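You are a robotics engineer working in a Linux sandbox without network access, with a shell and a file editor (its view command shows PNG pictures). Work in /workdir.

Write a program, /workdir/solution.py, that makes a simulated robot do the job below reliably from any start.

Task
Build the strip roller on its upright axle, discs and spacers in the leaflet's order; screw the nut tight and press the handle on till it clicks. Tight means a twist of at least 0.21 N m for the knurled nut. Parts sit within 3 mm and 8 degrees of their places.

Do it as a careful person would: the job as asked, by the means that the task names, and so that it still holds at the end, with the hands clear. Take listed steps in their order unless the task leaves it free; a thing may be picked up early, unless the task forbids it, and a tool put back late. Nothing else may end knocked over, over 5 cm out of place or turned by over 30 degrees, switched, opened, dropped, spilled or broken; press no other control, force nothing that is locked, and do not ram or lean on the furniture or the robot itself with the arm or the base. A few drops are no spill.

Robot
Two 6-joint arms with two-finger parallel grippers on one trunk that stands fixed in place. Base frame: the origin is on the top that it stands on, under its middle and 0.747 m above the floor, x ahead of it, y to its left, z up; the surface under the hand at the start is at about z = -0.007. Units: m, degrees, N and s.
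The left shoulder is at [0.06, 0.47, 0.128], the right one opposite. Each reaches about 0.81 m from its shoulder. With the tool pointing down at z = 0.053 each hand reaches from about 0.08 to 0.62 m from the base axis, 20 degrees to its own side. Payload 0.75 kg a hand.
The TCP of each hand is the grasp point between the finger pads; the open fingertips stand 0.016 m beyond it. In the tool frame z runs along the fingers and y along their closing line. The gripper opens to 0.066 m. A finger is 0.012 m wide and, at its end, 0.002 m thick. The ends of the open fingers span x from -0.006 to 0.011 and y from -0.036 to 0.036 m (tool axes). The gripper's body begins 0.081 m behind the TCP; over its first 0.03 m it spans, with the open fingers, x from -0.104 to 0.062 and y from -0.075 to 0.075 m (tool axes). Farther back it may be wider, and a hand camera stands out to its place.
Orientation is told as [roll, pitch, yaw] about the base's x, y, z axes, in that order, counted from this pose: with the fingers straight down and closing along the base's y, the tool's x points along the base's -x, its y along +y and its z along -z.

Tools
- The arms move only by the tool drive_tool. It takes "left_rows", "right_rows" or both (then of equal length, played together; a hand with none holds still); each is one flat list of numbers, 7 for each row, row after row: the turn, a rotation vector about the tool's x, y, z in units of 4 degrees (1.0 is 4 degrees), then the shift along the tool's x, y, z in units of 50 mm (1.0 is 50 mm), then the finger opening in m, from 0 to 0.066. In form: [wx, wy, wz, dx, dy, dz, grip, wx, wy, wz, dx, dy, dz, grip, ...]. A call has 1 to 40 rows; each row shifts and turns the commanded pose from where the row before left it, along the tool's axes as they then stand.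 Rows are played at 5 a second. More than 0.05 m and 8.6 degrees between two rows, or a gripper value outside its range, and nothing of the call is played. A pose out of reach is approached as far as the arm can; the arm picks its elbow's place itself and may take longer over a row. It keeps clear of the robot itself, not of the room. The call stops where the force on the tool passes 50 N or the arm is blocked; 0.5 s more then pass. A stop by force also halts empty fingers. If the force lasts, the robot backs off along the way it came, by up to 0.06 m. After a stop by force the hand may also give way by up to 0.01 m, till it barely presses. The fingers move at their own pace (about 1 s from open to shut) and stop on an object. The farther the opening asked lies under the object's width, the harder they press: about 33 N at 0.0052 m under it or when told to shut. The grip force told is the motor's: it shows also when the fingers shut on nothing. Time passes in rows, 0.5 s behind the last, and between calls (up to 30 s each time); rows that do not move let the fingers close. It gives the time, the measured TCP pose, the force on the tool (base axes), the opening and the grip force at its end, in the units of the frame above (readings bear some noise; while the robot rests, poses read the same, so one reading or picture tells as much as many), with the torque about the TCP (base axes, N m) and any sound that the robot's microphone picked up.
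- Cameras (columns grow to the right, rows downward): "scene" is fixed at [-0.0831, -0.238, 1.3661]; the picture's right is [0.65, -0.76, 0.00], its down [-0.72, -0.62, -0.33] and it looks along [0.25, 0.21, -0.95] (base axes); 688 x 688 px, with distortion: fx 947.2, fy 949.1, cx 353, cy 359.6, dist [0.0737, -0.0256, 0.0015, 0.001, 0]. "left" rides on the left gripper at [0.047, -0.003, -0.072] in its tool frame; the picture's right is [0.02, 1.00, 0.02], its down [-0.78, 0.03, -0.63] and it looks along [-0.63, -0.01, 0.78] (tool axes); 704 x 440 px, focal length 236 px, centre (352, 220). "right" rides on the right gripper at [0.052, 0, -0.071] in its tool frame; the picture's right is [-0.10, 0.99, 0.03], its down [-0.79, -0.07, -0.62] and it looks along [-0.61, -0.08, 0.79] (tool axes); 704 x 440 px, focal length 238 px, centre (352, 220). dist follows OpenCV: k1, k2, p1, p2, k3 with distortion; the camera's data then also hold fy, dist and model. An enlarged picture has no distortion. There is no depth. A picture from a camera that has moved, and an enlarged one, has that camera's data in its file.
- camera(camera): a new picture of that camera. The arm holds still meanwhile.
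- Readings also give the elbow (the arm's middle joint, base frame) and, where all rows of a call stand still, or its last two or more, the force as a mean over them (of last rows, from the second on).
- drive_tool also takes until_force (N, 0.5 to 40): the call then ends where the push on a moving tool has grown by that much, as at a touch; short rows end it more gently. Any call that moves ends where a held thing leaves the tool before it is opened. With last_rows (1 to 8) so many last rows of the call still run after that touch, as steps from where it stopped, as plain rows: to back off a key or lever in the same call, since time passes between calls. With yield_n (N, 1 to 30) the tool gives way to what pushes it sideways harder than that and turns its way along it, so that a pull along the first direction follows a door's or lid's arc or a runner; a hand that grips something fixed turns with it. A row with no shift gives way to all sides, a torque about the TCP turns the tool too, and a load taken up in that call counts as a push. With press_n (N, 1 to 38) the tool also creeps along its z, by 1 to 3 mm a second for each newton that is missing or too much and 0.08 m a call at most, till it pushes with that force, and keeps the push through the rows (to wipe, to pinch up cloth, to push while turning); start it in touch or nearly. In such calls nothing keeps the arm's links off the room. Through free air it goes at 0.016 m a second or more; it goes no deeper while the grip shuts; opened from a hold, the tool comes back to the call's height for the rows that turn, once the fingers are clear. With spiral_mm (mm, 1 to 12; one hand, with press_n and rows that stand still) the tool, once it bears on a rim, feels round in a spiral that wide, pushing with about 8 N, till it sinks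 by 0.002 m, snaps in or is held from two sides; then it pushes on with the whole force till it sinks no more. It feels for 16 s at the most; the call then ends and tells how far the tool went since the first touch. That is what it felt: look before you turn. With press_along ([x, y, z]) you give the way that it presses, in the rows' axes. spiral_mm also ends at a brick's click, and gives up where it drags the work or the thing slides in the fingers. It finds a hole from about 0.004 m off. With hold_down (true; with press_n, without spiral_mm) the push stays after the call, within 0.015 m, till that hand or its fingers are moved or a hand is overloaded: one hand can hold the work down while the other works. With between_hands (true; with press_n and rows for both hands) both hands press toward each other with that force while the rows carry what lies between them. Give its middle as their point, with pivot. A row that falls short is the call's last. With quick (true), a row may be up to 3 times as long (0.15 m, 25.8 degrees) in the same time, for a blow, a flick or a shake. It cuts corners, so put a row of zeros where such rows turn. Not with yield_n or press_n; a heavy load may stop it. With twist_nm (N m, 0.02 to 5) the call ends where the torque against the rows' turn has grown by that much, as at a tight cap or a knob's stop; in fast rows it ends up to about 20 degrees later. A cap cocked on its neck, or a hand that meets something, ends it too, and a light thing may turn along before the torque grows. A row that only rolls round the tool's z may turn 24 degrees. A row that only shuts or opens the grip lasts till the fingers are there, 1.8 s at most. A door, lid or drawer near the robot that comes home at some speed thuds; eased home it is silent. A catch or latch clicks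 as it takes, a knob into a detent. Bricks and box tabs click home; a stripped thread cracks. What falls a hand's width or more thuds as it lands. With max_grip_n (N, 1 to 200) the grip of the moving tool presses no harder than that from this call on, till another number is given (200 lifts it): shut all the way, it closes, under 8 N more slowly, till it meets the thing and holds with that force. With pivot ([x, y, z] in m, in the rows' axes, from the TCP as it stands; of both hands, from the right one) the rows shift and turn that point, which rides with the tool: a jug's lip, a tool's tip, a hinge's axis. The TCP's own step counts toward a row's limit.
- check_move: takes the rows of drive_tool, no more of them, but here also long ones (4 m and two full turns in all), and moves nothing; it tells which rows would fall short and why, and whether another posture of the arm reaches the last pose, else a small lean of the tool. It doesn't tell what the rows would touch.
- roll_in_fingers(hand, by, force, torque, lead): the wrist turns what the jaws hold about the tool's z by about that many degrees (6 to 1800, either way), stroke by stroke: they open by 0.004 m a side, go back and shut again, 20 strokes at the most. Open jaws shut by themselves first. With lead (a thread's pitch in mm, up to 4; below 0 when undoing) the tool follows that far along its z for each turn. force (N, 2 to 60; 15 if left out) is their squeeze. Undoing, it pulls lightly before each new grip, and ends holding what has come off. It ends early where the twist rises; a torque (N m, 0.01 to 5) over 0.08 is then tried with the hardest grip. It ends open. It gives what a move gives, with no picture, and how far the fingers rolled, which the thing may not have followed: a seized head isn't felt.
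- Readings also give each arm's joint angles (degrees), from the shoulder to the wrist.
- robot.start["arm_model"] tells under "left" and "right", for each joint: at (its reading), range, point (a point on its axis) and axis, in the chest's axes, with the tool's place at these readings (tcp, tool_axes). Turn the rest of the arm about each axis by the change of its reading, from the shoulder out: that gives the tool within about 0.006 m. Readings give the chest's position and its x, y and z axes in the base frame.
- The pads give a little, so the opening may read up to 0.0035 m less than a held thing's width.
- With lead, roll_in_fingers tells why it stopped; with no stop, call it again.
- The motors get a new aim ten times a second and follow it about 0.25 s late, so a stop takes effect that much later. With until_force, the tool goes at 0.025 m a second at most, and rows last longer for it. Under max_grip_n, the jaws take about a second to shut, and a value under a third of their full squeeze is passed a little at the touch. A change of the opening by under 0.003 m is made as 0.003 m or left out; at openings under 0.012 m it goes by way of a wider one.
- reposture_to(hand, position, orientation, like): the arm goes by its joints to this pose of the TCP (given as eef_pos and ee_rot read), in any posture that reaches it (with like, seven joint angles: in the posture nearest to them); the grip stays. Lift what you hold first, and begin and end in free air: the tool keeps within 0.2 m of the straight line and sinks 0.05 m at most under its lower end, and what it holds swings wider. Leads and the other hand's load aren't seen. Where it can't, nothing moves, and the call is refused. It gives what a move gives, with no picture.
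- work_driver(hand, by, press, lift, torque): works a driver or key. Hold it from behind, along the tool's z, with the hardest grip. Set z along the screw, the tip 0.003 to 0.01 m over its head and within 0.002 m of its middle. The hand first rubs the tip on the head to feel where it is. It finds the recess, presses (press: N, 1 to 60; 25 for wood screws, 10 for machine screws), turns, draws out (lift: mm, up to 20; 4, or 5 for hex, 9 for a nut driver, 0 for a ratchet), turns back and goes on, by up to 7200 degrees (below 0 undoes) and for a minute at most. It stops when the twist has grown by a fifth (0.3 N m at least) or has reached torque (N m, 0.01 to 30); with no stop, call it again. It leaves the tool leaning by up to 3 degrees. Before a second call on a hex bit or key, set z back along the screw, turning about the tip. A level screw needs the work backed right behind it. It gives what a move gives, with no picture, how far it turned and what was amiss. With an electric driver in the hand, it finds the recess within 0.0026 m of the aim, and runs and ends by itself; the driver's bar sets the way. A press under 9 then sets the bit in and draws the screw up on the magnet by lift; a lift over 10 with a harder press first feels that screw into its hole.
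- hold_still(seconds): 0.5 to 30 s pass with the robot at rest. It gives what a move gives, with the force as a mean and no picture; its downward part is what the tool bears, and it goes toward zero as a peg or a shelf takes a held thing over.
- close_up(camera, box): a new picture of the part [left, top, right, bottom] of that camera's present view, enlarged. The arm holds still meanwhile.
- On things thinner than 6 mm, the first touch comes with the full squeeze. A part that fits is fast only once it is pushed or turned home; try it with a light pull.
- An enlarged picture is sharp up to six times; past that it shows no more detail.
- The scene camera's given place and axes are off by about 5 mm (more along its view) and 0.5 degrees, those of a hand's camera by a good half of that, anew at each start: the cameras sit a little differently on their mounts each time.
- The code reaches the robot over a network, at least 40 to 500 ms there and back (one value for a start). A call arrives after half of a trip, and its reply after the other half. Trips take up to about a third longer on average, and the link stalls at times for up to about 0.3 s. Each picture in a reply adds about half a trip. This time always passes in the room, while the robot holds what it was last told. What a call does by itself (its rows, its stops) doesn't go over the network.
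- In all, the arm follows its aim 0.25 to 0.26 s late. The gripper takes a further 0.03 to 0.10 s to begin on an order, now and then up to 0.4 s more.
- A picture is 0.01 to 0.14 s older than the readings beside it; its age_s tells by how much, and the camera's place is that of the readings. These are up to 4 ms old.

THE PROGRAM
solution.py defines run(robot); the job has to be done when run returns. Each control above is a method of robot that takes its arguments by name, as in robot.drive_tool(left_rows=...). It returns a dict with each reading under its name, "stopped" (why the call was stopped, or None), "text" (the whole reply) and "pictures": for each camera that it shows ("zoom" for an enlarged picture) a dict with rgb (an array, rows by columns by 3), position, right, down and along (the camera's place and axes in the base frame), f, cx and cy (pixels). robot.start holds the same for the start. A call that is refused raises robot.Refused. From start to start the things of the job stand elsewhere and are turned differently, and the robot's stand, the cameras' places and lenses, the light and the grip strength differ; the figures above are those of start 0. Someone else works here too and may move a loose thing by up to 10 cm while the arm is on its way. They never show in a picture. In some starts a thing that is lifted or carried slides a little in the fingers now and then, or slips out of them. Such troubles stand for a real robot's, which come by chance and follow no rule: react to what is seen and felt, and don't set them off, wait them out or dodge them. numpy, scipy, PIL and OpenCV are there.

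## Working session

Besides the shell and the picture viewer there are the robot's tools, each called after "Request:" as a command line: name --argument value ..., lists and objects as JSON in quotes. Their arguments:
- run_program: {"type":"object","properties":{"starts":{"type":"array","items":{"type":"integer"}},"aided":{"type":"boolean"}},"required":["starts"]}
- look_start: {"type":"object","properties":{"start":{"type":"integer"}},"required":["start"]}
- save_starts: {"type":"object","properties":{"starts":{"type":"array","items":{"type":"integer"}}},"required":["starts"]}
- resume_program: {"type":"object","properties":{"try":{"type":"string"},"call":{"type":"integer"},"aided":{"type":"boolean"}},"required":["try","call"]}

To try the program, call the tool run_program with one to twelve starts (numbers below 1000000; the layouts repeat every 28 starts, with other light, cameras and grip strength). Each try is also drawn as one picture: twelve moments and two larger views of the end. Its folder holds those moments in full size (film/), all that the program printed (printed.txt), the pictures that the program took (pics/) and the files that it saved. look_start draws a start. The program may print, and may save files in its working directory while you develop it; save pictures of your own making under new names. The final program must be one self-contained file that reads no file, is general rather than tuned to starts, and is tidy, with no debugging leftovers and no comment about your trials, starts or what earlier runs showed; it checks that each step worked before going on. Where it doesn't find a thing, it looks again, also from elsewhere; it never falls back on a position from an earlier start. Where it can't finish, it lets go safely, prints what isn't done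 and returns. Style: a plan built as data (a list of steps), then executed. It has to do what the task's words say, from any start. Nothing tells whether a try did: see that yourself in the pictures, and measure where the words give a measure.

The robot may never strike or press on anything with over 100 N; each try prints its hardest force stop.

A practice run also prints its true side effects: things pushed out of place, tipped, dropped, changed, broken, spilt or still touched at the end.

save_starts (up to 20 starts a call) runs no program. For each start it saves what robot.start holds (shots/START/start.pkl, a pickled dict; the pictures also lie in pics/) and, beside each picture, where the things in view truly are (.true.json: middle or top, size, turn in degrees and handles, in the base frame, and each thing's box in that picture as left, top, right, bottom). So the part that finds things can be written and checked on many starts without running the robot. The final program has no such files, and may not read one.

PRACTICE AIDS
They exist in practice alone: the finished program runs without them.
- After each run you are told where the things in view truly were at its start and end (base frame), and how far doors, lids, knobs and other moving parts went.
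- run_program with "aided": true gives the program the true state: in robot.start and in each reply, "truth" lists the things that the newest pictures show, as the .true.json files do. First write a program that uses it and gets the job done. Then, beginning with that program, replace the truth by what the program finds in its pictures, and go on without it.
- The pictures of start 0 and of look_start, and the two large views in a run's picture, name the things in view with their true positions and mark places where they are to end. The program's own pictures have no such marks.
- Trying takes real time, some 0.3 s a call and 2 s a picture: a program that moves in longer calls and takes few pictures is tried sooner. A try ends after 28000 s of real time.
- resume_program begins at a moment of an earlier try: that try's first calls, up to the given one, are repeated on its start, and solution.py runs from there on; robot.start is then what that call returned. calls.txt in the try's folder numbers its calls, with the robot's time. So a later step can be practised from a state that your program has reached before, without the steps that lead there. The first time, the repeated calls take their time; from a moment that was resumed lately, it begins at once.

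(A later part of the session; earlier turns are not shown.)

```bash
cd /workdir && cat src/p5* src/p6*
```

```text
# ----------------------------------------------------------------------------- moving a hand

SAG = np.radians([0, 1.5, 2.1, 1.8, 2.1, 0])  # how far each joint hangs, per metre of lever
FRICTION = np.radians([0.28, 0.45, 0.38, 0.16, 0.14, 0.25])  # how far each joint trails its aim


class Hand(Arm):
    """Drives one arm through joint angles, making up for its sag and friction."""

    def __init__(self, robot, name):
        super().__init__(name, robot.start)
        self.robot, self.opening, self.load = robot, OPEN, None
        self.lead = np.zeros(6)  # how far the aim is ahead of each joint, sag aside
        self.note(robot.start)

    def note(self, reply):
        p, R = self.read_pose(reply)
        self.reading = np.r_[p, rotvec(R)]
        self.width = reply[self.name + "_width"]
        self.force = np.array(reply[self.name + "_contact_force"])
        self.torque = np.array(reply[self.name + "_wrist_torque"])
        self.text = reply["text"]

    @property
    def q(self):
        return self.joints_at(self.reading)

    @property
    def pose(self):
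        return self.forward(self.q)

    def allows(self, q):
        """Whether joint angles are within range, with neither elbow nor wrist quite straight."""
        margin = 3 * DEG + np.abs(self.errors[:6])
        inside = np.all((q > self.limits[0] + margin) & (q < self.limits[1] - margin), axis=-1)
        return inside & (q[..., 2] > 34 * DEG) & (q[..., 4] > 15 * DEG) & (np.abs(q[..., 3]) < 140 * DEG)

    def posture(self, bearing, radius, height, lean, roll=0.0, tilt=0.0):
        """Joint angles for a pose given from the shoulder; bearings count toward the other arm."""
        yaw = -self.side * np.asarray(bearing)
        p = self.shoulder * [1, 1, 0] + heading(yaw) * np.asarray(radius)[..., None] + np.multiply.outer(height, Z)
        R = about(2, yaw) @ about(0, self.side * tilt) @ about(1, -lean) @ about(2, self.side * roll) @ DOWN
        return self.inverse(p, R)

    def sag(self, q):
        q = np.asarray(q)[..., None, :]
        return SAG * (self.forward(q)[0] - self.forward(q + 1e-5 * np.eye(6))[0])[..., 2] / 1e-5

    def play(self, rows, **options):
        for first in range(0, len(rows), 40):
            flat = np.c_[rows, np.full(len(rows), self.opening)][first:first + 40].ravel().tolist()
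            reply = self.robot.drive_tool(**{self.name + "_rows": flat}, **options)
            self.note(reply)
            if reply["stopped"]:
                self.lead = np.zeros(6)
                raise Trouble(f"the {self.name} hand was stopped: {reply['stopped']}")

    def follow(self, path, speed=1.0, touching=False):
        """Moves through joint angles. While touching, the aim is kept however far the arm trails."""
        path = np.vstack([self.q, path])
        if path[1:, 2].min() < 20 * DEG:
            raise Trouble(f"a pose is out of the {self.name} hand's reach")
        lengths = self.rows_through(path)
        lengths = np.max([norm(lengths[:, :3]) / 1.5, norm(lengths[:, 3:]) / 0.65,
                          np.abs(np.diff(path, axis=0)).max(axis=1) / (7 * DEG)], axis=0) / speed
        along = np.r_[0, np.cumsum(lengths + 1e-9)]
        k = np.arange(int(along[-1]) + 3 if along[-1] > 0.2 else 1) + 0.5
        paces = np.r_[0, np.cumsum(np.minimum(np.minimum(k, k[::-1]) / 2, 1))]
        path = np.array([np.interp(paces / paces[-1] * along[-1], along, joint) for joint in path.T]).T
        leads = [self.lead]
        for step in np.diff(path, axis=0):
            leads.append(np.clip(leads[-1] + 15 * step, -FRICTION, FRICTION))
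        aims = path - self.sag(path) + leads
        before = self.force, self.torque  #DBG
        self.play(self.rows_through(aims))
        moved(self.name, path, aims, self.q, before, (self.force, self.torque), touching, self.errors.copy())  #DBG
        self.lead = aims[-1] + self.sag(self.q) - self.q
        if not touching:
            gone = np.abs(self.q - path[0]) > 0.07 * DEG
            self.lead = np.where(gone, leads[-1], np.clip(self.lead, -FRICTION, FRICTION))
            if norm(self.forward(self.q)[0] - self.forward(path[-1])[0]) > 0.03:
                raise Trouble(f"the {self.name} hand did not get where it was sent")

    def rows_through(self, path):
        p, R = self.as_read(path)
        back = np.swapaxes(R[:-1], 1, 2)
        return np.c_[rotvec(back @ R[1:]) / (4 * DEG), apply(back, np.diff(p, axis=0)) / 0.05]

    def move(self, p, R, speed=0.4, touching=False):
        """Moves the tool on a straight line."""
        start, turn = self.pose
        share = np.linspace(0, 1, 21)[1:, None]
        path = self.inverse(start + share * (p - start), rot(share * rotvec(R @ turn.T)) @ turn)
        self.follow(path, speed, touching)

    def settle(self, p, R, tolerance):
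        """Moves to a pose in free air, and again till it is within tolerance along x, y and z."""
        for _ in range(8):
            if norm((self.pose[0] - p) / tolerance) < 1 and norm(rotvec(self.pose[1] @ R.T)) < 0.8 * DEG:
                break
            self.move(p, R)

    def grip(self, opening, **options):
        self.opening = float(np.clip(opening, 0, OPEN))
        self.play(np.zeros((2, 6)), **options)

    def look(self, points=None):
        """A new picture. It also tells the hand's pose more exactly than a move's reply does."""
        view = take_picture(self.robot, self, self.reading, points)
        self.reading = view.reading
        return view


def take_picture(robot, carrier, reading, points=None):
    """A new picture, enlarged to just hold the points if any are given."""
    if points is None:
        return View(carrier, robot.camera(camera=carrier.name)["pictures"][carrier.name])
    whole = View(carrier, robot.start["pictures"][carrier.name])
    whole.reading = reading
    pixels = np.clip(whole.update().project(points), 0, whole.size)
    size = whole.size * np.clip(np.max(np.ptp(pixels, axis=0) / whole.size), 1 / 6, 1)
    low = np.clip((pixels.min(axis=0) + pixels.max(axis=0) - size) / 2, 0, whole.size - size)
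    box = [int(round(edge)) for edge in (*low, *(low + size))]
    return View(carrier, robot.close_up(camera=carrier.name, box=box)["pictures"]["zoom"])


def around(point, radius):
    return point + radius * unit(lattice([-1] * 3, [1] * 3, 1).reshape(-1, 3))


# ----------------------------------------------------------------------------- keeping clear

def hand_spheres(width):
    """Spheres (x, y, z, radius) that cover the gripper, in tool axes."""
    back = np.array([0, 0.007, 0.016, 0.028, 0.043, 0.062, 0.082])
    radius = 0.005 + 0.23 * back
    fingers = [np.c_[np.full(7, 0.003), side * (width / 2 + radius - 0.002), 0.012 - back, radius] for side in (-1, 1)]
    rail = [[x, y, -0.098, 0.022] for x in (-0.015, 0.012) for y in np.linspace(-0.058, 0.058, 5)]
    cameras = [[-0.083, 0, -0.108, 0.029], [-0.05, 0, -0.115, 0.018], [0.054, 0, -0.08, 0.015]]
    return np.vstack(fingers + [rail, cameras, [[0, 0, z, 0.04] for z in (-0.135, -0.17, -0.2)]])


class Obstacles:
    """Points on everything that a hand has to keep clear of, above the table."""

    AMPLE = 0.035

    def __init__(self, points, table):
        self.tree, self.table = cKDTree(points, compact_nodes=False, balanced_tree=False), table

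    def distance(self, points, limit=0.08):
        return np.minimum(self.tree.query(points, distance_upper_bound=limit)[0], limit)

    def clearance(self, hand, q, fine=False, width=None):
        """The least gap around hand, load and forearm; negative where the arm cannot be.

        In fine work the fingers may come down to the table, and their gaps count threefold.
        """
        valid = hand.allows(q)
        spheres = hand_spheres(hand.width if width is None else width)
        if hand.load is not None and not fine:
            spheres = np.vstack([spheres, np.insert(hand.load.points(), 3, 0.002, axis=1)])
        elbow, wrist, p, R = hand.links(q[valid])
        forearm = wrist[:, None] + np.linspace(0.15, 1, 6)[:, None] * (elbow - wrist)[:, None]
        centres = np.concatenate([p[:, None] + spheres[:, :3] @ np.swapaxes(R, 1, 2), forearm], axis=1)
        radii = np.r_[spheres[:, 3], np.full(6, 0.04)]
        exact = fine & (radii < 0.012)
        gaps = np.minimum(self.distance(centres), np.where(exact, 1.0, centres[..., 2] - self.table)) - radii
        upper = (elbow - hand.shoulder)[:, None]
        offsets = centres[:, :-6] - hand.shoulder
        share = np.clip(np.sum(offsets * upper, axis=-1, keepdims=True) / norm(UPPER_ARM) ** 2, 0, 1)
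        gaps[:, :-6] = np.minimum(gaps[:, :-6], norm(offsets - share * upper) - 0.05 - radii[:-6])
        least = np.full(valid.shape, -1.0)
        least[valid] = np.minimum(np.min(gaps * np.where(exact, 3, 1), axis=1), self.AMPLE)
        return least

    def route(self, hand, goal):
        """Joint angles that lead to the goal with as much room as there is."""
        ends = np.array([hand.q, goal])
        p, R = hand.forward(ends)
        inward = unit((hand.shoulder - p) * [1, 1, 0])
        near = [hand.inverse(p + up * Z - back * R[..., 2] + home * inward, R)
                for up in (0, 0.05, 0.12, 0.22) for back in (0, 0.06) for home in (0, 0.08)][1:]
        rng = np.random.default_rng(0)
        bearings = np.sort(-hand.side * ends[:, 0]) + [-0.3, 0.3]
        far = hand.posture(*rng.uniform([bearings[0], 0.2, 0.12, 0], [bearings[1], 0.55, 0.44, 1.1], (160, 4)).T)
        far[:, 5] = rng.choice([*ends[:, 5], ends[:, 5].mean(), 0], len(far))
        nodes = np.vstack(near + [far])
        nodes = np.vstack([ends, nodes[self.clearance(hand, nodes) > 0.012]])
        at_ends = np.maximum(self.clearance(hand, ends), -0.02)

        def passable(a, b, room):
            path = np.linspace(a, b, int(np.abs(b - a).max() / (1.5 * DEG)) + 3)
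            away = norm(hand.forward(path)[0][:, None] - p) + 0.03 * norm(path[:, None] - ends)
            needed = np.minimum(np.min(at_ends + 0.15 * away, axis=1) - 0.004, room)
            return np.all((self.clearance(hand, path) >= needed) | (away[:, 0] < 0.015))

        for room in (0.03, 0.02, 0.01):
            lengths = norm((nodes[:, None] - nodes) * [1, 1, 1, 0.4, 0.4, 0.2]) + 0.05
            for _ in range(300):
                before = dijkstra(lengths, indices=0, return_predecessors=True)[1]
                if before[1] < 0:
                    break
                stops = [1]
                while stops[0] != 0:
                    stops.insert(0, before[stops[0]])
                blocked = [(a, b) for a, b in zip(stops, stops[1:]) if not passable(nodes[a], nodes[b], room)]
                if not blocked:
                    return np.vstack([np.linspace(nodes[a], nodes[b], 40) for a, b in zip(stops, stops[1:])])
                for a, b in blocked:
                    lengths[a, b] = lengths[b, a] = 0
        raise Trouble(f"there is no free way for the {hand.name} hand")


# ----------------------------------------------------------------------------- getting to know the table

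PARK = (-5 * DEG, 0.27, 0.35, 0.0)
SWEEPS = [[(bearing * DEG, 0.28, 0.35, -2 * DEG) for bearing in range(-10, 96, 15)],
          [(bearing * DEG, 0.31, 0.38, 22 * DEG) for bearing in range(88, -12, -14)]]
TWISTED = [(30 * DEG, 0.30, 0.35, -5 * DEG, -50 * DEG, -25 * DEG), (70 * DEG, 0.30, 0.35, 0.0, 70 * DEG, 25 * DEG)]


class Workplace:
    """The two hands, what they know of the table, and how they get about and look at things."""

    def __init__(self, robot):
        self.robot = robot
        self.scene = SceneCamera(robot.start)
        self.hands = [Hand(robot, name) for name in ("left", "right")]
        self.map = Map([self.scene] + self.hands)
        self.rng = np.random.default_rng(0)
        self.fixtures = self.axle = self.leaflet = self.active = None
        self.views = []

    def obstacles(self, without=None, axle=True):
        points = [self.fixtures] + [part.points(self.map.scale) for part in self.map.loose() if part is not without]
        return Obstacles(np.vstack(points + [self.axle.points()] * axle), self.map.table)

    def travel(self, hand, goal):
        """Takes a hand to given joint angles, after parking the other one."""
        if self.active not in (None, hand):
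            self.park()
        self.active = hand
        hand.follow(self.obstacles().route(hand, goal), speed=0.7 if hand.load else 1.0)

    def park(self):
        if self.active is not None:
            self.travel(self.active, self.active.posture(*PARK))
            self.active = None

    def scene_views(self):
        size = np.array(self.robot.start["pictures"]["scene"]["rgb"].shape[1::-1])
        corners = [np.array([i, j]) * 0.31 for i in range(3) for j in range(3)]
        boxes = [np.r_[size * corner, size * (corner + 0.38)].astype(int).tolist() for corner in corners]
        return [View(self.scene, self.robot.close_up(camera="scene", box=box)["pictures"]["zoom"]) for box in boxes]

    def survey(self):
        """Looks the table over from above everything on it, and maps what is there."""
        def visit(hand, postures, look=True):
            for posture in postures:
                hand.follow(np.linspace(hand.q, hand.posture(*posture), 40))
                yield hand.look() if look else None

        for hand in self.hands:
            list(visit(hand, [(-hand.side * hand.q[0], *PARK[1:]), PARK], look=False))
        own, sweeps = {self.scene: self.scene_views()}, []
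        for hand in self.hands:
            sweeps += [list(visit(hand, postures)) for postures in SWEEPS]
            own[hand] = sweeps[-2] + sweeps[-1] + list(visit(hand, TWISTED + [PARK]))
        for carrier, views in own.items():
            carrier.white = white_of(views)
            self.views += views
        self.calibrate(own)
        self.find_fixtures(sweeps)
        for hand in self.hands:
            self.calibrate_closely(hand)
        for view in self.views:
            view.update()
        self.find_fixtures(sweeps)

    def calibrate(self, own):
        for view in own[self.scene]:
            self.map.discover(view)
        self.map.adjust()
        for hand in self.hands:
            shift, support = camera_shift(hand, own[hand])
            if support > 0.5:
                hand.prior[-3:], hand.errors[-3:], hand.spread[-3:] = shift, shift, 0.0004
            for doubt, least in ((5 * DEG, 4), (1.5 * DEG, 3)):
                for view in own[hand]:
                    self.map.lock_on(view.update(), doubt, least)
                self.map.adjust()
            self.map.scale_doubt = 0.04
            for view in own[hand]:
                self.map.discover(view.update())
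            self.map.adjust()
        self.map.sort_out()
        for view in self.views:
            self.map.resight(view.update())
        self.map.adjust()
        for view in self.views:
            view.update()

    def calibrate_closely(self, hand):
        """Looks at the parts from near by, in postures that differ as much as they can."""
        parts = [part for part in self.map.loose() if norm(part.p - hand.shoulder) < 0.68]
        used = [hand.q]

        def novelty(sight, q):
            return np.where(sight[:, 2] < -0.55, norm((q[:, None] - used) * [1, 1, 1, 1, 1, 0.5]).min(axis=1), -np.inf)

        for k, part in enumerate(self.rng.permutation(parts * 3)):
            q, merit = self.viewpoint(hand, part.p, (0.22, 0.16)[k % 2], novelty, 0.05)
            if merit > 0 and len(used) <= 12:
                self.travel(hand, q)
                view = hand.look()
                for reach in (0.004, 0.008) if len(used) < 6 else (0.003,):
                    self.map.resight(view, reach)
                if len(used) % 2 == 0:
                    self.map.resight(hand.look(around(part.p, 0.04)))
                    self.map.adjust()
                used.append(q)
        say('calibrated', hand.name, len(used), np.percentile(norm(self.map.misses[:, :3]), [50, 90, 99]), round(self.map.scale, 3), self.map.table * 1e3)  #DBG

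    def find_fixtures(self, sweeps):
        """Finds the stand, the handle and the leaflet, and notes all that is to stay where it is."""
        table, scale = self.map.table, self.map.scale
        stands = find_rectangles(*warm_map(self.views, table + STAND_PLATE[2]), *STAND_PLATE[:2],
                                 np.arange(-90, 90, 1.5) * DEG, 1)
        if not stands or stands[0][2] < 0.4:
            raise Trouble("the axle's stand is not to be seen")
        self.axle = Axle(np.r_[stands[0][0][:2], table], stands[0][1], scale)
        self.map.parts = [part for part in self.map.parts if part.kind != "handle"]
        self.map.parts += [Part("handle", p, R) for p, R in find_handles(self.views, scale, table)[:1]]
        cloud = point_cloud(sweeps)
        self.leaflet = find_leaflet(cloud, self.axle.stand, table)
        foreign = (cloud[:, 2] > table - 0.008) & (cloud[:, 2] < 0.3)
        foreign &= cKDTree(self.axle.stand_points()[:, :2]).query(cloud[:, :2])[0] > 0.012
        for part in self.map.parts:
            foreign &= cKDTree(part.points(scale)).query(cloud)[0] > 0.016
        columns = [np.c_[cloud[foreign, :2], np.maximum(cloud[foreign, 2] - drop, table)] for drop in np.arange(0, 0.3, 0.01)]
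        page = self.leaflet.at(*lattice([-0.01, 0], [1.01, PAGE_HEIGHT], 0.02).reshape(-1, 2).T)
        pegs = [part.p + circle(0.005, z, 5) for part in self.map.parts if part.on_peg for z in (-0.005, 0.004, 0.012)]
        self.fixtures = np.vstack([np.unique(np.round(np.vstack(columns) / 0.005), axis=0) * 0.005,
                                   page, self.axle.stand_points(), *pegs, self.body_points()])

    def body_points(self):
        """Points on the camera's pole and on the arms' bases."""
        lean = self.scene.given[0] * [1, 1, 0] / self.scene.given[0][2]
        points = [circle(0.06 if z < 0.07 else 0.04, z, 24) + z * lean for z in np.arange(0, 0.6, 0.015)]
        for hand in self.hands:
            base = [lattice([-0.2, -0.11, 0.015], [0.11, 0.11, 0.015], 0.008).reshape(-1, 3)]
            base += [circle(0.08, z) for z in np.arange(0.03, 0.18, 0.015)]
            points.append(np.vstack(base) + hand.shoulder * [1, 1, 0])
        return np.vstack(points)

    def viewpoint(self, hand, target, distance, merit, size=0.03):
        """The best joint angles from which a hand's camera sees the target, and their merit."""
        count = 600
        bearing = np.arctan2(*(target - hand.shoulder)[1::-1])
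        yaw, lean, tilt = self.rng.uniform([bearing - 2.8, -0.6, -0.5], [bearing + 2.8, 1.1, 0.5], (count, 3)).T
        R = about(2, yaw) @ about(0, tilt) @ attitude(0.0, lean)
        camera = hand.true_mount()[0]
        sight = R @ unit(TIP + 0.015 * X - camera)
        q = hand.inverse(target - distance * sight - R @ camera, R)
        obstacles = self.obstacles()
        line = target - sight[:, None] * np.linspace(size, distance, 12)[:, None]
        good = (obstacles.clearance(hand, q) > 0.025) & (obstacles.distance(line).min(axis=1) > 0.008)
        scores = np.where(good, merit(sight, q), -np.inf)
        return q[scores.argmax()], scores.max()
```

```bash
cd /workdir && cat src/p7*; cat dbg.py; cat x4.py; cat x6.py; cat build.sh ed.py sn.py show.py
```

```text
# ----------------------------------------------------------------------------- picking and placing

LEANS = np.arange(-35, 41, 5) * DEG
BEST_LEAN = 35 * DEG
ALL_ROUND = np.arange(0, 360, 10) * DEG


@dataclass
class Load:
    """A part's pose in the axes of the tool that holds it."""
    kind: str
    scale: float
    p: np.ndarray
    R: np.ndarray

    def points(self):
        return self.scale * SHAPES[self.kind].surface @ self.R.T + self.p

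    def tool_pose(self, p, R):
        """Where the tool stands when the part has this pose."""
        return p - R @ self.R.T @ self.p, R @ self.R.T

    def part_pose(self, p, R):
        """Where the part is when the tool has this pose."""
        return p + R @ self.p, R @ self.R


@dataclass
class Grasp:
    hand: Hand
    part: Part
    yaw: float
    lean: float
    merit: float


def hover(p, R):
    return p - 0.03 * R[..., 2] + 0.04 * Z, R


def strain(q):
    """A small cost, comparable with metres of clearance, for stretched or twisted postures."""
    stretch = np.maximum(55 * DEG - q[..., 2], 0) + np.maximum(35 * DEG - q[..., 4], 0)
    return 0.015 * stretch + 0.001 * q[..., 3] ** 2 + 0.0002 * q[..., 5] ** 2


class Handling(Workplace):
    """Picks parts up, keeps track of them in the hand, and sets them down."""

    def opening_for(self, kind):
        return min(OPEN, 2 * self.map.scale * SHAPES[kind].radius + 0.018)

    def half_height(self, kind):
        return self.map.scale * SHAPES[kind].height / 2

    def grasp_pose(self, part, yaw, lean):
        """The tool's pose with the pads on a part and the fingertips just off the table."""
        floor = part.p[2] - 0.009 if part.on_peg else self.map.table
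        height = max(part.p[2] - floor, 0.008)
        depth = min((height - 0.0015 - 0.0045 * abs(np.sin(lean))) / np.cos(lean), 0.011)
        R = attitude(yaw, lean)
        return np.r_[part.p[:2], floor + height] - R @ (TIP + 0.003 * X - depth * Z), R

    def load_of(self, part, p, R):
        return Load(part.kind, self.map.scale, R.T @ (part.p - p), R.T @ part.R)

    def axle_target(self, kind):
        """The places that a part has to reach at the axle, and the axes that it may have there."""
        above = self.axle.tip + self.half_height(kind) * Z
        yaws = np.arange(0, 360, 90) * DEG if SHAPES[kind].square else ALL_ROUND
        return above + np.vstack([circle(0.02, 0.025, 4), -0.03 * Z]), self.axle.axes @ about(2, yaws)

    def best_turn(self, hand, load, target, obstacles):
        """Of the axes that a held part may have at its target, the easiest for the arm, and their merit."""
        places, turns = target
        p, R = load.tool_pose(places[:, None], turns)
        q = hand.inverse(p, R)
        merits = np.min(np.minimum(obstacles.clearance(hand, q, fine=True, width=OPEN), 0.02) - strain(q), axis=0)
        return turns[merits.argmax()], merits.max()

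    def best_grasp(self, part, target):
        """The way to take a part that leaves the most room, both there and at its target."""
        here, there = self.obstacles(without=part), self.obstacles(without=part, axle=False)
        lengthwise = np.arctan2(part.R[1, 2], part.R[0, 2])
        choices = [ALL_ROUND] if part.upright else [np.array([lengthwise]), np.array([lengthwise + np.pi])]
        best = Grasp(None, part, 0.0, 0.0, -1.0)
        for lean, hand, yaws in itertools.product(LEANS[::-1], self.hands, choices):
            cost = 0.01 * abs(lean - BEST_LEAN) * part.upright + 0.001 * (hand is not self.active)
            p, R = self.grasp_pose(part, yaws, lean)
            q = hand.inverse(np.linspace(p, hover(p, R)[0], 3), R)
            room = here.clearance(hand, q, fine=True, width=self.opening_for(part.kind))
            merits = np.min(np.minimum(room, 0.02) - strain(q), axis=0) - cost
            k = merits.argmax()
            if merits[k] > best.merit:
                merit = min(merits[k], self.best_turn(hand, self.load_of(part, p[k], R[k]), target, there)[1] - cost)
                if merit > best.merit:
                    best = Grasp(hand, part, yaws[k], lean, merit)
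        return best

    def check_place(self, hand, part):
        """Looks at a part about to be taken, and updates its place."""
        shape = SHAPES[part.kind]
        view = hand.look(around(part.p, np.hypot(shape.radius, shape.height / 2) + 0.012))
        snap('place', view, kind=part.kind, p=part.p, R=part.R, scale=self.map.scale)  #DBG
        shifts = np.diag([0.003, 0.003, 0.0002])
        p, R, support = fit_part([view], part.kind, self.map.scale, part.p, part.R, 0.004, shifts,
                                 [] if part.upright else [0.1 * Z])
        say('  place', (p - part.p) * 1e3, support)  #DBG
        if support < 0.55:
            raise Trouble(f"the {part.kind} is no longer where it was")
        return p, R

    def pick(self, grasp):
        hand, part = grasp.hand, grasp.part
        say('pick', part.kind, part.p * 1e3, hand.name, grasp.yaw / DEG, grasp.lean / DEG, grasp.merit * 1e3)  #DBG
        hand.opening = self.opening_for(part.kind)
        self.travel(hand, hand.inverse(*hover(*self.grasp_pose(part, grasp.yaw, grasp.lean))))
        part.p, part.R = self.check_place(hand, part)
        p, R = self.grasp_pose(part, grasp.yaw, grasp.lean)
        hand.move(p + 0.014 * Z, R)
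        hand.settle(p + 0.012 * Z, R, [0.0015, 0.0015, 0.004])
        hand.move(p + 0.003 * Z, R)
        hand.settle(p, R, [0.0012, 0.0012, 0.0008])
        self.check_place(hand, part)
        load = self.load_of(part, *hand.pose)
        load.p[1] = 0.0
        say('  at', (hand.pose[0] - p) * 1e3, hand.force)  #DBG
        hand.grip(0.0)
        say('  shut', hand.width * 1e3, (hand.pose[0] - p) * 1e3, hand.force)  #DBG
        hand.load, part.there = load, False
        hand.move(p + 0.025 * Z, R, speed=0.15)
        hand.move(*hover(p, R))
        self.check_load(hand)

    def check_load(self, hand):
        """Looks at the part in the hand, and updates its pose there."""
        load = hand.load
        if hand.width < 2 * load.scale * SHAPES[load.kind].radius - 0.006:
            raise Trouble(f"the {load.kind} is not in the hand")
        tcp, axes = hand.pose
        view = hand.look((1.3 * (load.points() - load.p) + load.p) @ axes.T + tcp)
        tcp, axes = hand.pose
        p, R = load.part_pose(tcp, axes)
        snap('load', view, kind=load.kind, p=p, R=R, scale=load.scale)  #DBG
        shifts = (axes * [0.002, 0.0005, 0.002]).T
        turns = [0.2 * axes[:, 1], 0.03 * np.cross(axes[:, 1], R[:, 2])]
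        p1, R1, support = fit_part([view], load.kind, load.scale, p, R, 0.003, shifts, turns)
        say('  load', (p1 - p) @ axes * 1e3, rotvec(R1 @ R.T) @ axes / DEG, support, hand.width * 1e3)  #DBG
        if support > 0.5:
            load.p, load.R = axes.T @ (p1 - tcp), axes.T @ R1


class Assembly(Handling):

    def fetch(self, kind):
        grasps = [self.best_grasp(part, self.axle_target(kind)) for part in self.map.loose(kind)]
        grasp = max(grasps, key=lambda g: g.merit)
        self.pick(grasp)
        return grasp.hand

    def on_axle(self, hand, height, turn):
        """The tool's pose with its part on the axle's line, the part's lower face that far over the tip."""
        up = self.axle.up
        return hand.load.tool_pose(self.axle.tip + (height + self.half_height(hand.load.kind)) * up,
                                   swing(turn[:, 2], up) @ turn)

    def line_up(self, hand):
        """Brings the held part right over the axle's tip."""
        load = hand.load
        turn = self.best_turn(hand, load, self.axle_target(load.kind), self.obstacles(axle=False))[0]
        p, R = self.on_axle(hand, 0.025, turn)
        self.travel(hand, hand.inverse(p + 0.035 * R[:, 1], R))
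        views = []
        for side in (1, -1):
            if side < 0:
                hand.move(p - 0.035 * R[:, 1], R)
            views.append(hand.look(around(self.axle.tip - 0.02 * Z, 0.03)))
            if not self.axle.stack:
                views.append(hand.look())
        before = self.axle.tip  #DBG
        support = self.axle.fit(views, 0.004)
        for view in views: snap('axle', view, foot=self.axle.foot, tip=self.axle.tip)  #DBG
        say('  axle', support, (self.axle.tip - before) * 1e3, self.axle.tip * 1e3, self.axle.up[:2] / DEG)  #DBG
        if support < 0.5:
            raise Trouble("the axle's tip is not to be seen")
        hand.move(*self.on_axle(hand, 0.01, turn))
        self.check_load(hand)
        hand.settle(*self.on_axle(hand, 0.003, turn), [0.0007, 0.0007, 0.002])
        return turn

    def lower(self, hand, height, turn, speed):
        p, R = self.on_axle(hand, height, turn)
        hand.move(p, R, speed, touching=True)
        say('  lower', height * 1e3, (hand.pose[0] - p) * 1e3, hand.force, hand.lead / DEG)  #DBG

    def slide_on(self, kind):
        hand = self.fetch(kind)
        turn = self.line_up(hand)
        self.lower(hand, -0.006, turn, 0.1)
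        self.check_load(hand)
        heights = np.linspace(-0.01, self.axle.filled + 0.002 - norm(self.axle.tip - self.axle.foot), 40)
        q = np.array([hand.inverse(*self.on_axle(hand, height, turn)) for height in heights])
        free = np.minimum.accumulate(Obstacles(self.axle.tip[None], -1).clearance(hand, q, fine=True, width=OPEN)) > 0.012
        self.lower(hand, heights[free][-1], turn, 0.2)
        self.check_load(hand)  #DBG
        self.let_go(hand)
        self.check_seat(hand, kind)

    def let_go(self, hand):
        hand.grip(self.opening_for(hand.load.kind))
        hand.load = None
        p, R = hand.pose
        hand.move(p - 0.06 * unit(R[:, 2] * [1, 1, 0]) + 0.01 * Z, R)

    def check_seat(self, hand, kind):
        axle = self.axle
        seat = axle.seat(kind)
        view = hand.look(around(seat, 0.035))
        snap('seat', view, kind=kind, p=seat, R=axle.axes, scale=axle.scale)  #DBG
        p, _, support = fit_part([view], kind, axle.scale, seat, axle.axes, 0.002, np.diag([0.00005, 0.00005, 0.003]))
        say('  seat', (p - seat) * 1e3, support)  #DBG
        axle.stack.append((kind, axle.filled, axle.filled + 2 * self.half_height(kind)))
        axle.filled += 2 * self.half_height(kind)

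import pickle, time, traceback
np.set_printoptions(precision=1,suppress=True,linewidth=200)
LOG=open('log.txt','w') if __name__!='soldbg' else None; SNAP=[]; CALLS=[0,0.0]
def say(*a): print('%d %.0fs'%tuple(CALLS),*[round(float(x),2) if isinstance(x,(float,np.floating)) else x for x in a],file=LOG,flush=True)
def snap(tag,view,**k):
    pic=dict(view.picture); pic['rgb']=cv2.imencode('.png',pic['rgb'])[1]
    with open('snap.pkl','ab') as f: pickle.dump(dict(tag=tag,call=CALLS[0],cam=view.carrier.name,errors=view.carrier.errors.copy(),white=view.carrier.white,width=view.width,pic=pic,**k),f)
class Rec:
    def __init__(s,r): s.r=r; s.start=r.start; s.Refused=r.Refused; pickle.dump(dict(r.start),open('start.pkl','wb'))
    def __getattr__(s,n):
        def f(**k):
            r=getattr(s.r,n)(**k); CALLS[0]+=1; CALLS[1]=r.get('clock',CALLS[1])
            extra=[l for l in r['text'].split('\n') if l and not l.startswith(('left_','right_','chest','clock','left joints','right joints','truth'))]
            if n not in('camera','close_up') and (extra or r['stopped']): say(n,r['stopped'],extra)
            if 'truth' in r: s.truth=r['truth']
            return r
        return f
class Pk(pickle.Pickler):
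    def persistent_id(s,o):
        if isinstance(o,Rec): return 'robot'
        if isinstance(o,type) and globals().get(o.__name__) is o and o.__module__==__name__: return o.__name__
def save(w,name):
    v=w.views
    if name!='s0': w.views=[]
    else:
        for x in v: x.__dict__.pop('tones',None); x.__dict__.pop('fingers',None)
    with open(f'{name}.pkl','wb') as f: Pk(f).dump(w)
    say('saved',name); w.views=v
def restore(path,robot):
    class U(pickle.Unpickler):
        def persistent_load(s,i): return robot if i=='robot' else globals()[i]
    return U(open(path,'rb')).load()
def moved(*a):
    with open('moves.pkl','ab') as f: pickle.dump(a,f)
def oops(w):
    say('EXC',' | '.join(l.strip() for l in traceback.format_exc().split('\n') if not set(l)<=set(' ~^'))[-700:]); save(w,'exc')
def resume(robot,run,name):
    robot=Rec(robot); w=restore(f'/workdir/runs/{run}/{name}.pkl',robot)
    for h in w.hands: h.note(robot.start)
    robot.start=pickle.load(open(f'/workdir/runs/{run}/start.pkl','rb')); pickle.dump(robot.start,open('start.pkl','wb'))
    return robot,w
def tru(robot,name):
    T=getattr(robot,'truth',[]); T=T.get('things',[]) if isinstance(T,dict) else T
    return [(t.get('centre'),t.get('yaw',t.get('turn')),t.get('tilt')) for t in T if name in t['name']]

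def run(robot):
    robot=Rec(robot); w=Assembly(robot); t=time.time()
    try:
        w.survey(); say('parts',len(w.map.parts),time.time()-t); save(w,'s0')
        for k in ['collar','disc']+[k for s in read_spacers(w.leaflet,w.views) for k in(s,'disc')]+['collar']:
            w.slide_on(k); save(w,'s%d'%len(w.axle.stack))
    except Exception: say(traceback.format_exc().split('\n')[-8:])
    say(time.time()-t)

def run(robot):
    robot,w=resume(robot,'014_start35','nut'); t=time.time(); hand=w.active; load=hand.load
    try:
        hand.look(); say(str(robot.truth)[:600])
        c,C=load.part_pose(*hand.pose)
        yaws=np.arange(-120,121,5)*DEG
        def Q(c,y): return hand.inverse(*load.tool_pose(c,about(2,y)@w.turn))
        ok=w.obstacles(axle=False).clearance(hand,Q(c,yaws),fine=True)>0.015
        say(yaws[ok]/DEG); say(Q(c,0.)/DEG)
        y=0.
        for k in range(16):
            for y1 in (y-35*DEG,) if k==0 else (0,-35*DEG):
                hand.follow(Q(c-0.002*Z,np.linspace(y,y1,20)),0.5,touching=True); y=y1
                hand.look(around(c,0.03)); say('turned',y/DEG,(load.part_pose(*hand.pose)[0]-c)*1e3,hand.force,hand.torque*100,tru(robot,'nut'))
            if abs(hand.torque[2])>0.5: break
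            hand.grip(0.036); hand.follow(Q(c,np.linspace(y,35*DEG,30))); y=35*DEG
            v=hand.look(around(c,0.03)); c,_,s=fit_part([v],'nut',load.scale,c,np.eye(3),0.003,np.diag([0.001,0.001,0.003])); snap('nut',v,kind='nut',p=c,R=np.eye(3),scale=load.scale)
            say('nut',c*1e3,s,hand.force,hand.torque*100,tru(robot,'nut'))
            hand.settle(*hand.forward(Q(c,y)),[0.001]*3); hand.grip(0)
    except Exception: oops(w)
    say(time.time()-t)
#!/bin/sh
cd /workdir && cat src/p*.py | grep -v '#DBG$' > sol.py && cat src/p*.py dbg.py $1 > solution.py && python3 -m py_compile solution.py sol.py
def sub(f,a,b,n=1):
    import glob
    f=f if '.' in f else glob.glob(f'/workdir/src/{f}*.py')[0]
    s=open(f).read(); assert a in s,(f,a); assert n==0 or s.count(a)==n,(f,a,s.count(a)); open(f,'w').write(s.replace(a,b))
def between(f,a,b,new):
    import glob
    f=f if '.' in f else glob.glob(f'/workdir/src/{f}*.py')[0]
    s=open(f).read(); assert s.count(a)==1,(f,a,s.count(a)); i=s.index(a); j=s.index(b,i+1) if b else len(s); open(f,'w').write(s[:i]+new+s[j:])
from sol import *
import pickle, sys, glob
from mont import mont
from cs import aimed
np.set_printoptions(precision=2,suppress=True,linewidth=200)
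def snaps(run):
    run=glob.glob(f'runs/{run}*')[0]
    st=pickle.load(open(run+'/start.pkl','rb')); out=[]
    with open(run+'/snap.pkl','rb') as f:
        while True:
            try: d=pickle.load(f)
            except EOFError: break
            c=SceneCamera(st) if d['cam']=='scene' else Arm(d['cam'],st)
            c.errors,c.white,c.width=d['errors'],d['white'],d['width']
            pic=dict(d['pic']); pic['rgb']=cv2.imdecode(pic['rgb'],1)
            d['v']=View(c,pic); out.append(d)
    return out
def bgr(v,draw=()):
    im=np.ascontiguousarray(v.rgb[:,:,::-1])
    for P in draw:
        for x,y in v.project(P): cv2.circle(im,(int(x*16),int(y*16)),12,(0,0,255),-1,cv2.LINE_AA,4)
    return im
from sn import *
S=snaps(sys.argv[1])
lo,hi=int(sys.argv[2]),int(sys.argv[3]); tags=sys.argv[4:]
P=[d for d in S if lo<=d['call']<=hi and (not tags or d['tag'] in tags)][:16]
def dr(d):
    if 'kind' in d and 'R' in d: return [outline(d['v'],d['scale']*SHAPES[d['kind']].hull@d['R'].T+d['p'],60)[0]]
    if 'tip' in d: return [np.linspace(d['foot'],d['tip'],60)]
    return []
n=len(P)
mont([bgr(d['v'],dr(d)) for d in P],2 if n<5 else 3 if n<10 else 4,'v/a.png',1 if n<5 else 0.7 if n<10 else 0.55,['%d %s %s'%(d['call'],d['tag'],d.get('kind','')) for d in P])
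```

View /workdir/v/a.png

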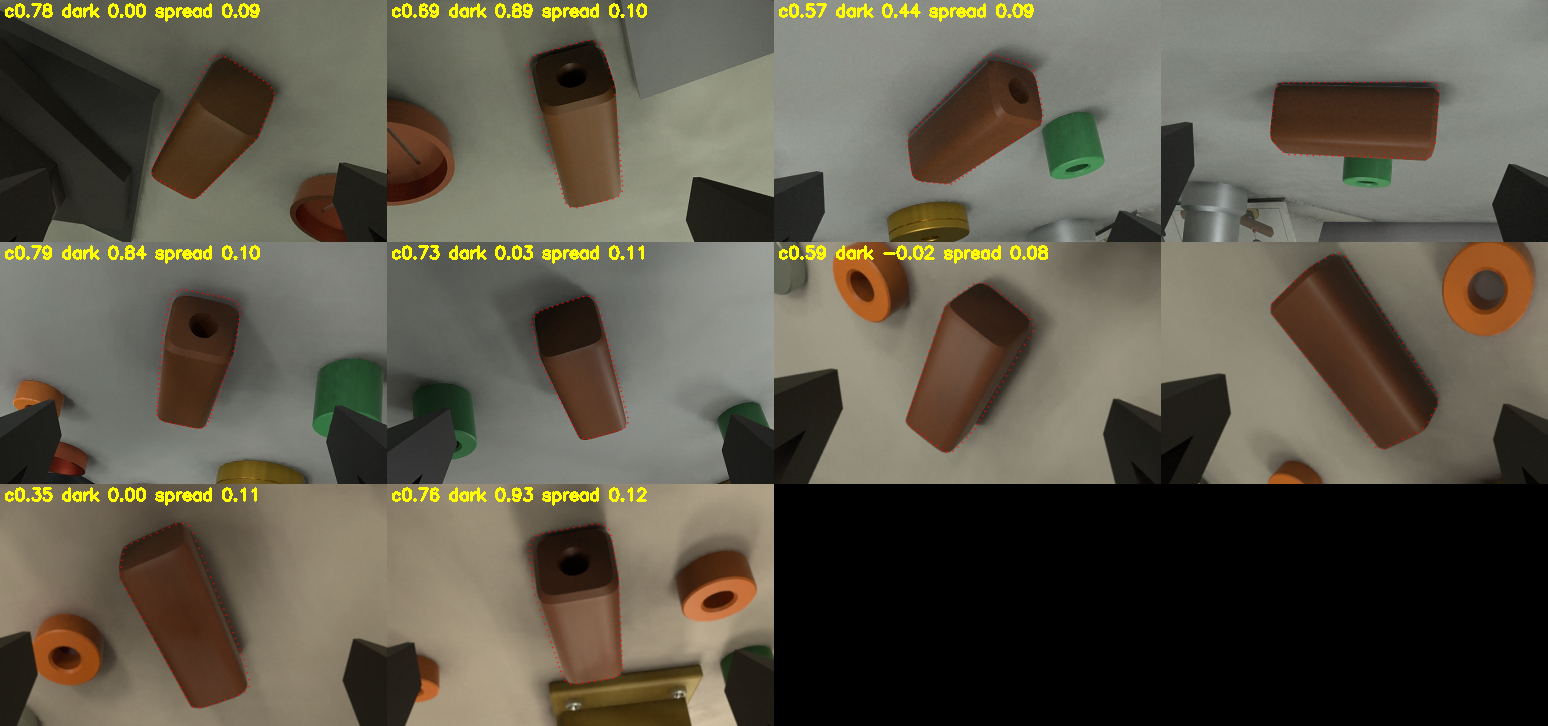

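```bash
cd /workdir && cat t21.py; cat runs/015*/log.txt | cut -c1-220 | head -70; ls runs/014_start35 runs/015*
```

```text
from t16 import *
ims=[];L=[]
for s in (33,35,52):
    M,C,_=remap(s,1); D=[]
    with open(f'runs/011_start{s}/snap.pkl','rb') as f:
        while True:
            try: d=pickle.load(f)
            except EOFError: break
            if d.get('kind')=='handle':
                c=C[d['cam']]; c.white=d['white']; d['v']=View(c,dict(d['pic'],rgb=cv2.imdecode(d['pic']['rgb'],1))); D.append(d)
    V=[d['v'] for d in D]
    p,R,sup=fit_lying(V,'handle',M.scale,D[0]['p'],D[0]['R'],0.006,0.003); p,R,sup=fit_lying(V,'handle',M.scale,p,R,0.002,0.003)
    print(s,(p-D[0]['p'])*1e3,(p[2]-M.table)/M.scale*1e3,sup,[round(fit_lying([v],'handle',M.scale,p,R,0.002)[2],2) for v in V])
    for v in V:
        out=''
        for e in(-1,1):
            end=p+e*M.scale*0.031*R[:,2]; c=unit(v.c-end)@R[:,2]*e
            if c>0.2:
                t=lambda rs:v.sample(v.project(end+M.scale*np.vstack([circle(r,0,24) for r in rs])@R.T))[:,0]
                face,inside=t([0.0075,0.009]),t([0.001,0.0025,0.0035])
                out+='c%.2f dark %.2f spread %.2f'%(c,np.median(face)-np.percentile(inside,25),face.std())
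        L.append(out); ims.append(bgr(v,[outline(v,M.scale*SHAPES['handle'].hull@R.T+p,70)[0]]))
mont(ims,4,'v/a.png',0.55,L)
1 0s [{'name': 'fluted disc', 'centre': [0.373, 0.036, 0.194], 'size': [0.052, 0.052, 0.005], 'yaw': -54.0, 'tilt': 1, 'foot_top_z': [0.191, 0.196]}, {'name': 'wide spacer', 'centre': [0.372, 0.035, 0.149], 'size': [0.02
1 0s [-55. -50. -45. -40. -35. -30. -25. -20. -15. -10.  -5.   0.   5.  10.  15.  20.  25.  30.  35.  40.  45.  50.  55.]
1 0s [58.1 21.2 69.5  0.6 49.1 -0.7]
3 1064s turned -35.0 [-0.6 -2.6  0.3] [-2.9 -7.  -0.6] [-19.   5.  17.] [([0.373, 0.033, 0.216], 100.0, 1)]
6 1070s nut [371.9  37.  217.4] 1.0 [-10.5 -10.7  -4.5] [ -2.  -9. -14.] [([0.37, 0.035, 0.216], 101.0, 0)]
13 1080s turned 0.0 [ 0.1 -0.3 -0. ] [ 7.9 11.4  3.2] [-14.   4.   9.] [([0.37, 0.034, 0.216], 65.0, 0)]
15 1085s turned -35.0 [-1.3 -1.3  0.3] [ -3.5 -13.6  -0.2] [ 7. -5. 16.] [([0.369, 0.033, 0.216], 31.0, 1)]
18 1091s nut [371.9  36.5 217.5] 0.99 [ -9.8 -10.5  -4.4] [  3.  -9. -14.] [([0.37, 0.035, 0.215], 31.0, 0)]
24 1100s turned 0.0 [1.5 1.5 0.1] [4.3 4.3 1.7] [ 4. -5.  6.] [([0.372, 0.037, 0.215], -4.0, 1)]
26 1104s turned -35.0 [0.3 0.8 0. ] [ -4.4 -12.7  -0.3] [  7. -17.  12.] [([0.372, 0.034, 0.215], -39.0, 1)]
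29 1111s nut [372.   36.3 217.3] 0.98 [-10.1 -10.7  -3.8] [  0.  -9. -13.] [([0.37, 0.035, 0.215], -39.0, 0)]
35 1120s turned 0.0 [-0.9  1.3 -0.1] [5.1 5.5 0.1] [28.  6.  7.] [([0.37, 0.036, 0.215], -74.0, 0)]
37 1124s turned -35.0 [-1.2  0.6 -0.1] [ -5.2 -13.3   0. ] [ 16. -17.  14.] [([0.37, 0.034, 0.215], -109.0, 0)]
40 1130s nut [372.1  36.7 216.9] 1.0 [-10.9 -10.3  -4.8] [ -1.  -5. -12.] [([0.37, 0.035, 0.215], -109.0, 0)]
48 1142s turned 0.0 [-0.   1.7 -0.3] [ 7.7 11.9  3.6] [-23.  14.   9.] [([0.371, 0.037, 0.215], -144.0, 1)]
50 1146s turned -35.0 [-1.5  0.8 -0.4] [ -5.3 -15.   -0.1] [ 7. -4. 15.] [([0.37, 0.035, 0.215], -179.0, 0)]
53 1153s nut [372.   36.4 216.9] 1.0 [ -9.7 -10.3  -4.2] [  0.  -6. -12.] [([0.37, 0.035, 0.215], -179.0, 0)]
57 1160s turned 0.0 [ 0.3  1.9 -3. ] [6.8 9.1 2.4] [-21.  16.   8.] [([0.372, 0.036, 0.215], 146.0, 1)]
59 1164s turned -35.0 [-1.2  1.  -3.2] [ -3.5 -13.9  -4.3] [12. -3. 14.] [([0.37, 0.035, 0.215], 111.0, 0)]
62 1171s nut [372.4  36.2 216.6] 1.0 [-8.7 -8.1 -3.4] [  1.  -6. -14.] [([0.37, 0.035, 0.215], 111.0, 0)]
73 1186s turned 0.0 [0.7 0.5 0.5] [3.4 3.6 2.5] [ -2. -10.   4.] [([0.372, 0.035, 0.215], 77.0, 1)]
75 1190s turned -35.0 [-0.7  0.4  0.6] [ -2.9 -10.2  -0.2] [-6. -4.  9.] [([0.372, 0.034, 0.214], 41.0, 1)]
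78 1196s nut [371.9  36.7 216.4] 1.0 [-9.9 -9.8 -4.6] [  1. -12. -13.] [([0.37, 0.035, 0.214], 41.0, 0)]
88 1210s turned 0.0 [-1.1  0.5 -0.6] [7.4 9.8 2.3] [-19.  22.   9.] [([0.37, 0.035, 0.214], 7.0, 0)]
90 1214s turned -35.0 [-2.3  0.2 -0.4] [ -4.9 -12.6  -5.6] [11.  3. 13.] [([0.369, 0.034, 0.214], -28.0, 0)]
93 1221s nut [372.1  36.5 216.2] 1.0 [ -9.4 -10.3  -3.4] [  2.  -7. -13.] [([0.37, 0.035, 0.214], -28.0, 0)]
97 1228s turned 0.0 [ 0.8  0.5 -0.2] [2.1 2.6 0.4] [ 15. -19.   8.] [([0.372, 0.035, 0.214], -62.0, 1)]
99 1232s turned -35.0 [-1.6  0.9 -0.3] [ -5.4 -13.3  -4.4] [-2. -2. 13.] [([0.37, 0.035, 0.214], -97.0, 0)]
102 1239s nut [372.3  36.9 215.6] 0.99 [-10.8  -9.4  -4.4] [ -4.  -5. -13.] [([0.37, 0.035, 0.214], -97.0, 0)]
110 1250s turned 0.0 [ 0.2  1.3 -1.2] [ 7.6 10.   2.1] [-6. 15. 10.] [([0.371, 0.037, 0.214], -132.0, 1)]
112 1254s turned -35.0 [-2.4  0.1 -1.4] [ -4.5 -11.5   0.2] [ 8. 13. 12.] [([0.37, 0.034, 0.214], -168.0, 0)]
115 1261s nut [372.1  36.6 215.6] 0.99 [-10.2  -9.4  -4.4] [  1.  -5. -12.] [([0.37, 0.035, 0.214], -168.0, 0)]
121 1270s turned 0.0 [ 0.   1.4 -0.8] [6.2 8.2 2.4] [-13.  13.   9.] [([0.371, 0.036, 0.214], 157.0, 0)]
123 1275s turned -35.0 [-1.2  0.8 -0.8] [ -4.1 -10.6   0.1] [10. -1.  7.] [([0.37, 0.034, 0.213], 122.0, 0)]
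126 1281s nut [372.3  36.4 215.3] 1.0 [-10.1 -10.6  -4.2] [-3. -2. -9.] [([0.37, 0.035, 0.213], 122.0, 0)]
130 1288s turned 0.0 [0.9 1.3 0.2] [6.9 9.9 5.1] [-13.  -3.  10.] [([0.371, 0.035, 0.213], 87.0, 0)]
132 1292s turned -35.0 [-0.5  0.7  0.2] [ -4.  -11.9   0. ] [ 19. -14.  12.] [([0.37, 0.034, 0.213], 51.0, 0)]
135 1299s nut [372.4  36.6 214.9] 1.0 [-10.   -9.7  -5.1] [  1. -12. -15.] [([0.37, 0.035, 0.213], 51.0, 0)]
139 1305s turned 0.0 [ 1.   1.5 -0.3] [4.7 4.2 1.4] [  7. -13.   9.] [([0.372, 0.036, 0.213], 16.0, 1)]
141 1310s turned -35.0 [ 0.2  0.7 -0.6] [ -4.6 -13.1  -1.6] [-6. -2. 14.] [([0.372, 0.034, 0.213], -19.0, 1)]
144 1316s nut [372.   36.6 214.8] 1.0 [-10.3 -10.2  -5.1] [  1.  -8. -12.] [([0.37, 0.035, 0.213], -18.0, 0)]
153 1328s turned 0.0 [-0.5  0.4 -0.7] [ 2.2  3.2 -0.4] [ 17. -11.   7.] [([0.371, 0.035, 0.213], -52.0, 0)]
155 1332s turned -35.0 [-2.3 -0.4 -0.7] [ -3.8 -12.4  -0.1] [ 7. -6. 14.] [([0.369, 0.033, 0.213], -87.0, 0)]
158 1338s nut [372.   36.2 214.9] 1.0 [-8.7 -9.7 -3.9] [  0.  -7. -10.] [([0.37, 0.035, 0.213], -87.0, 0)]
162 1346s turned 0.0 [ 1.1  1.2 -0.8] [5.4 7.1 2.5] [-19.   6.   8.] [([0.372, 0.036, 0.213], -122.0, 1)]
164 1350s turned -35.0 [ 0.5  1.5 -0.8] [ -4.6 -13.4  -0.5] [ 1. -4. 16.] [([0.372, 0.035, 0.213], -157.0, 1)]
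167 1356s nut [372.1  36.5 214.4] 0.99 [-10.   -9.8  -4.5] [  1.  -6. -10.] [([0.37, 0.035, 0.213], -157.0, 0)]
170 1362s turned 0.0 [ 1.   1.2 -0.3] [7.5 8.7 4.5] [-17.  18.   4.] [([0.371, 0.035, 0.212], 168.0, 0)]
172 1366s turned -35.0 [-0.1  0.8 -0.2] [ -3.7 -12.7  -0.1] [ 7.  4. 16.] [([0.37, 0.034, 0.212], 132.0, 0)]
175 1373s nut [372.   36.8 214.1] 1.0 [-10.1  -9.8  -4.4] [ -5.  -6. -11.] [([0.37, 0.035, 0.212], 132.0, 0)]
184 1382s 2590.62
runs/014_start35:
calls.txt
film
film.png
log.txt
moves.pkl
nut.pkl
pics
printed.txt
s10.pkl
s11.pkl
s12.pkl
s13.pkl
s14.pkl
s15.pkl
s8.pkl
s9.pkl
snap.pkl
solution.py
start.pkl

runs/015_start35:
calls.txt
film
film.png
log.txt
moves.pkl
pics
printed.txt
snap.pkl
solution.py
start.pkl
```

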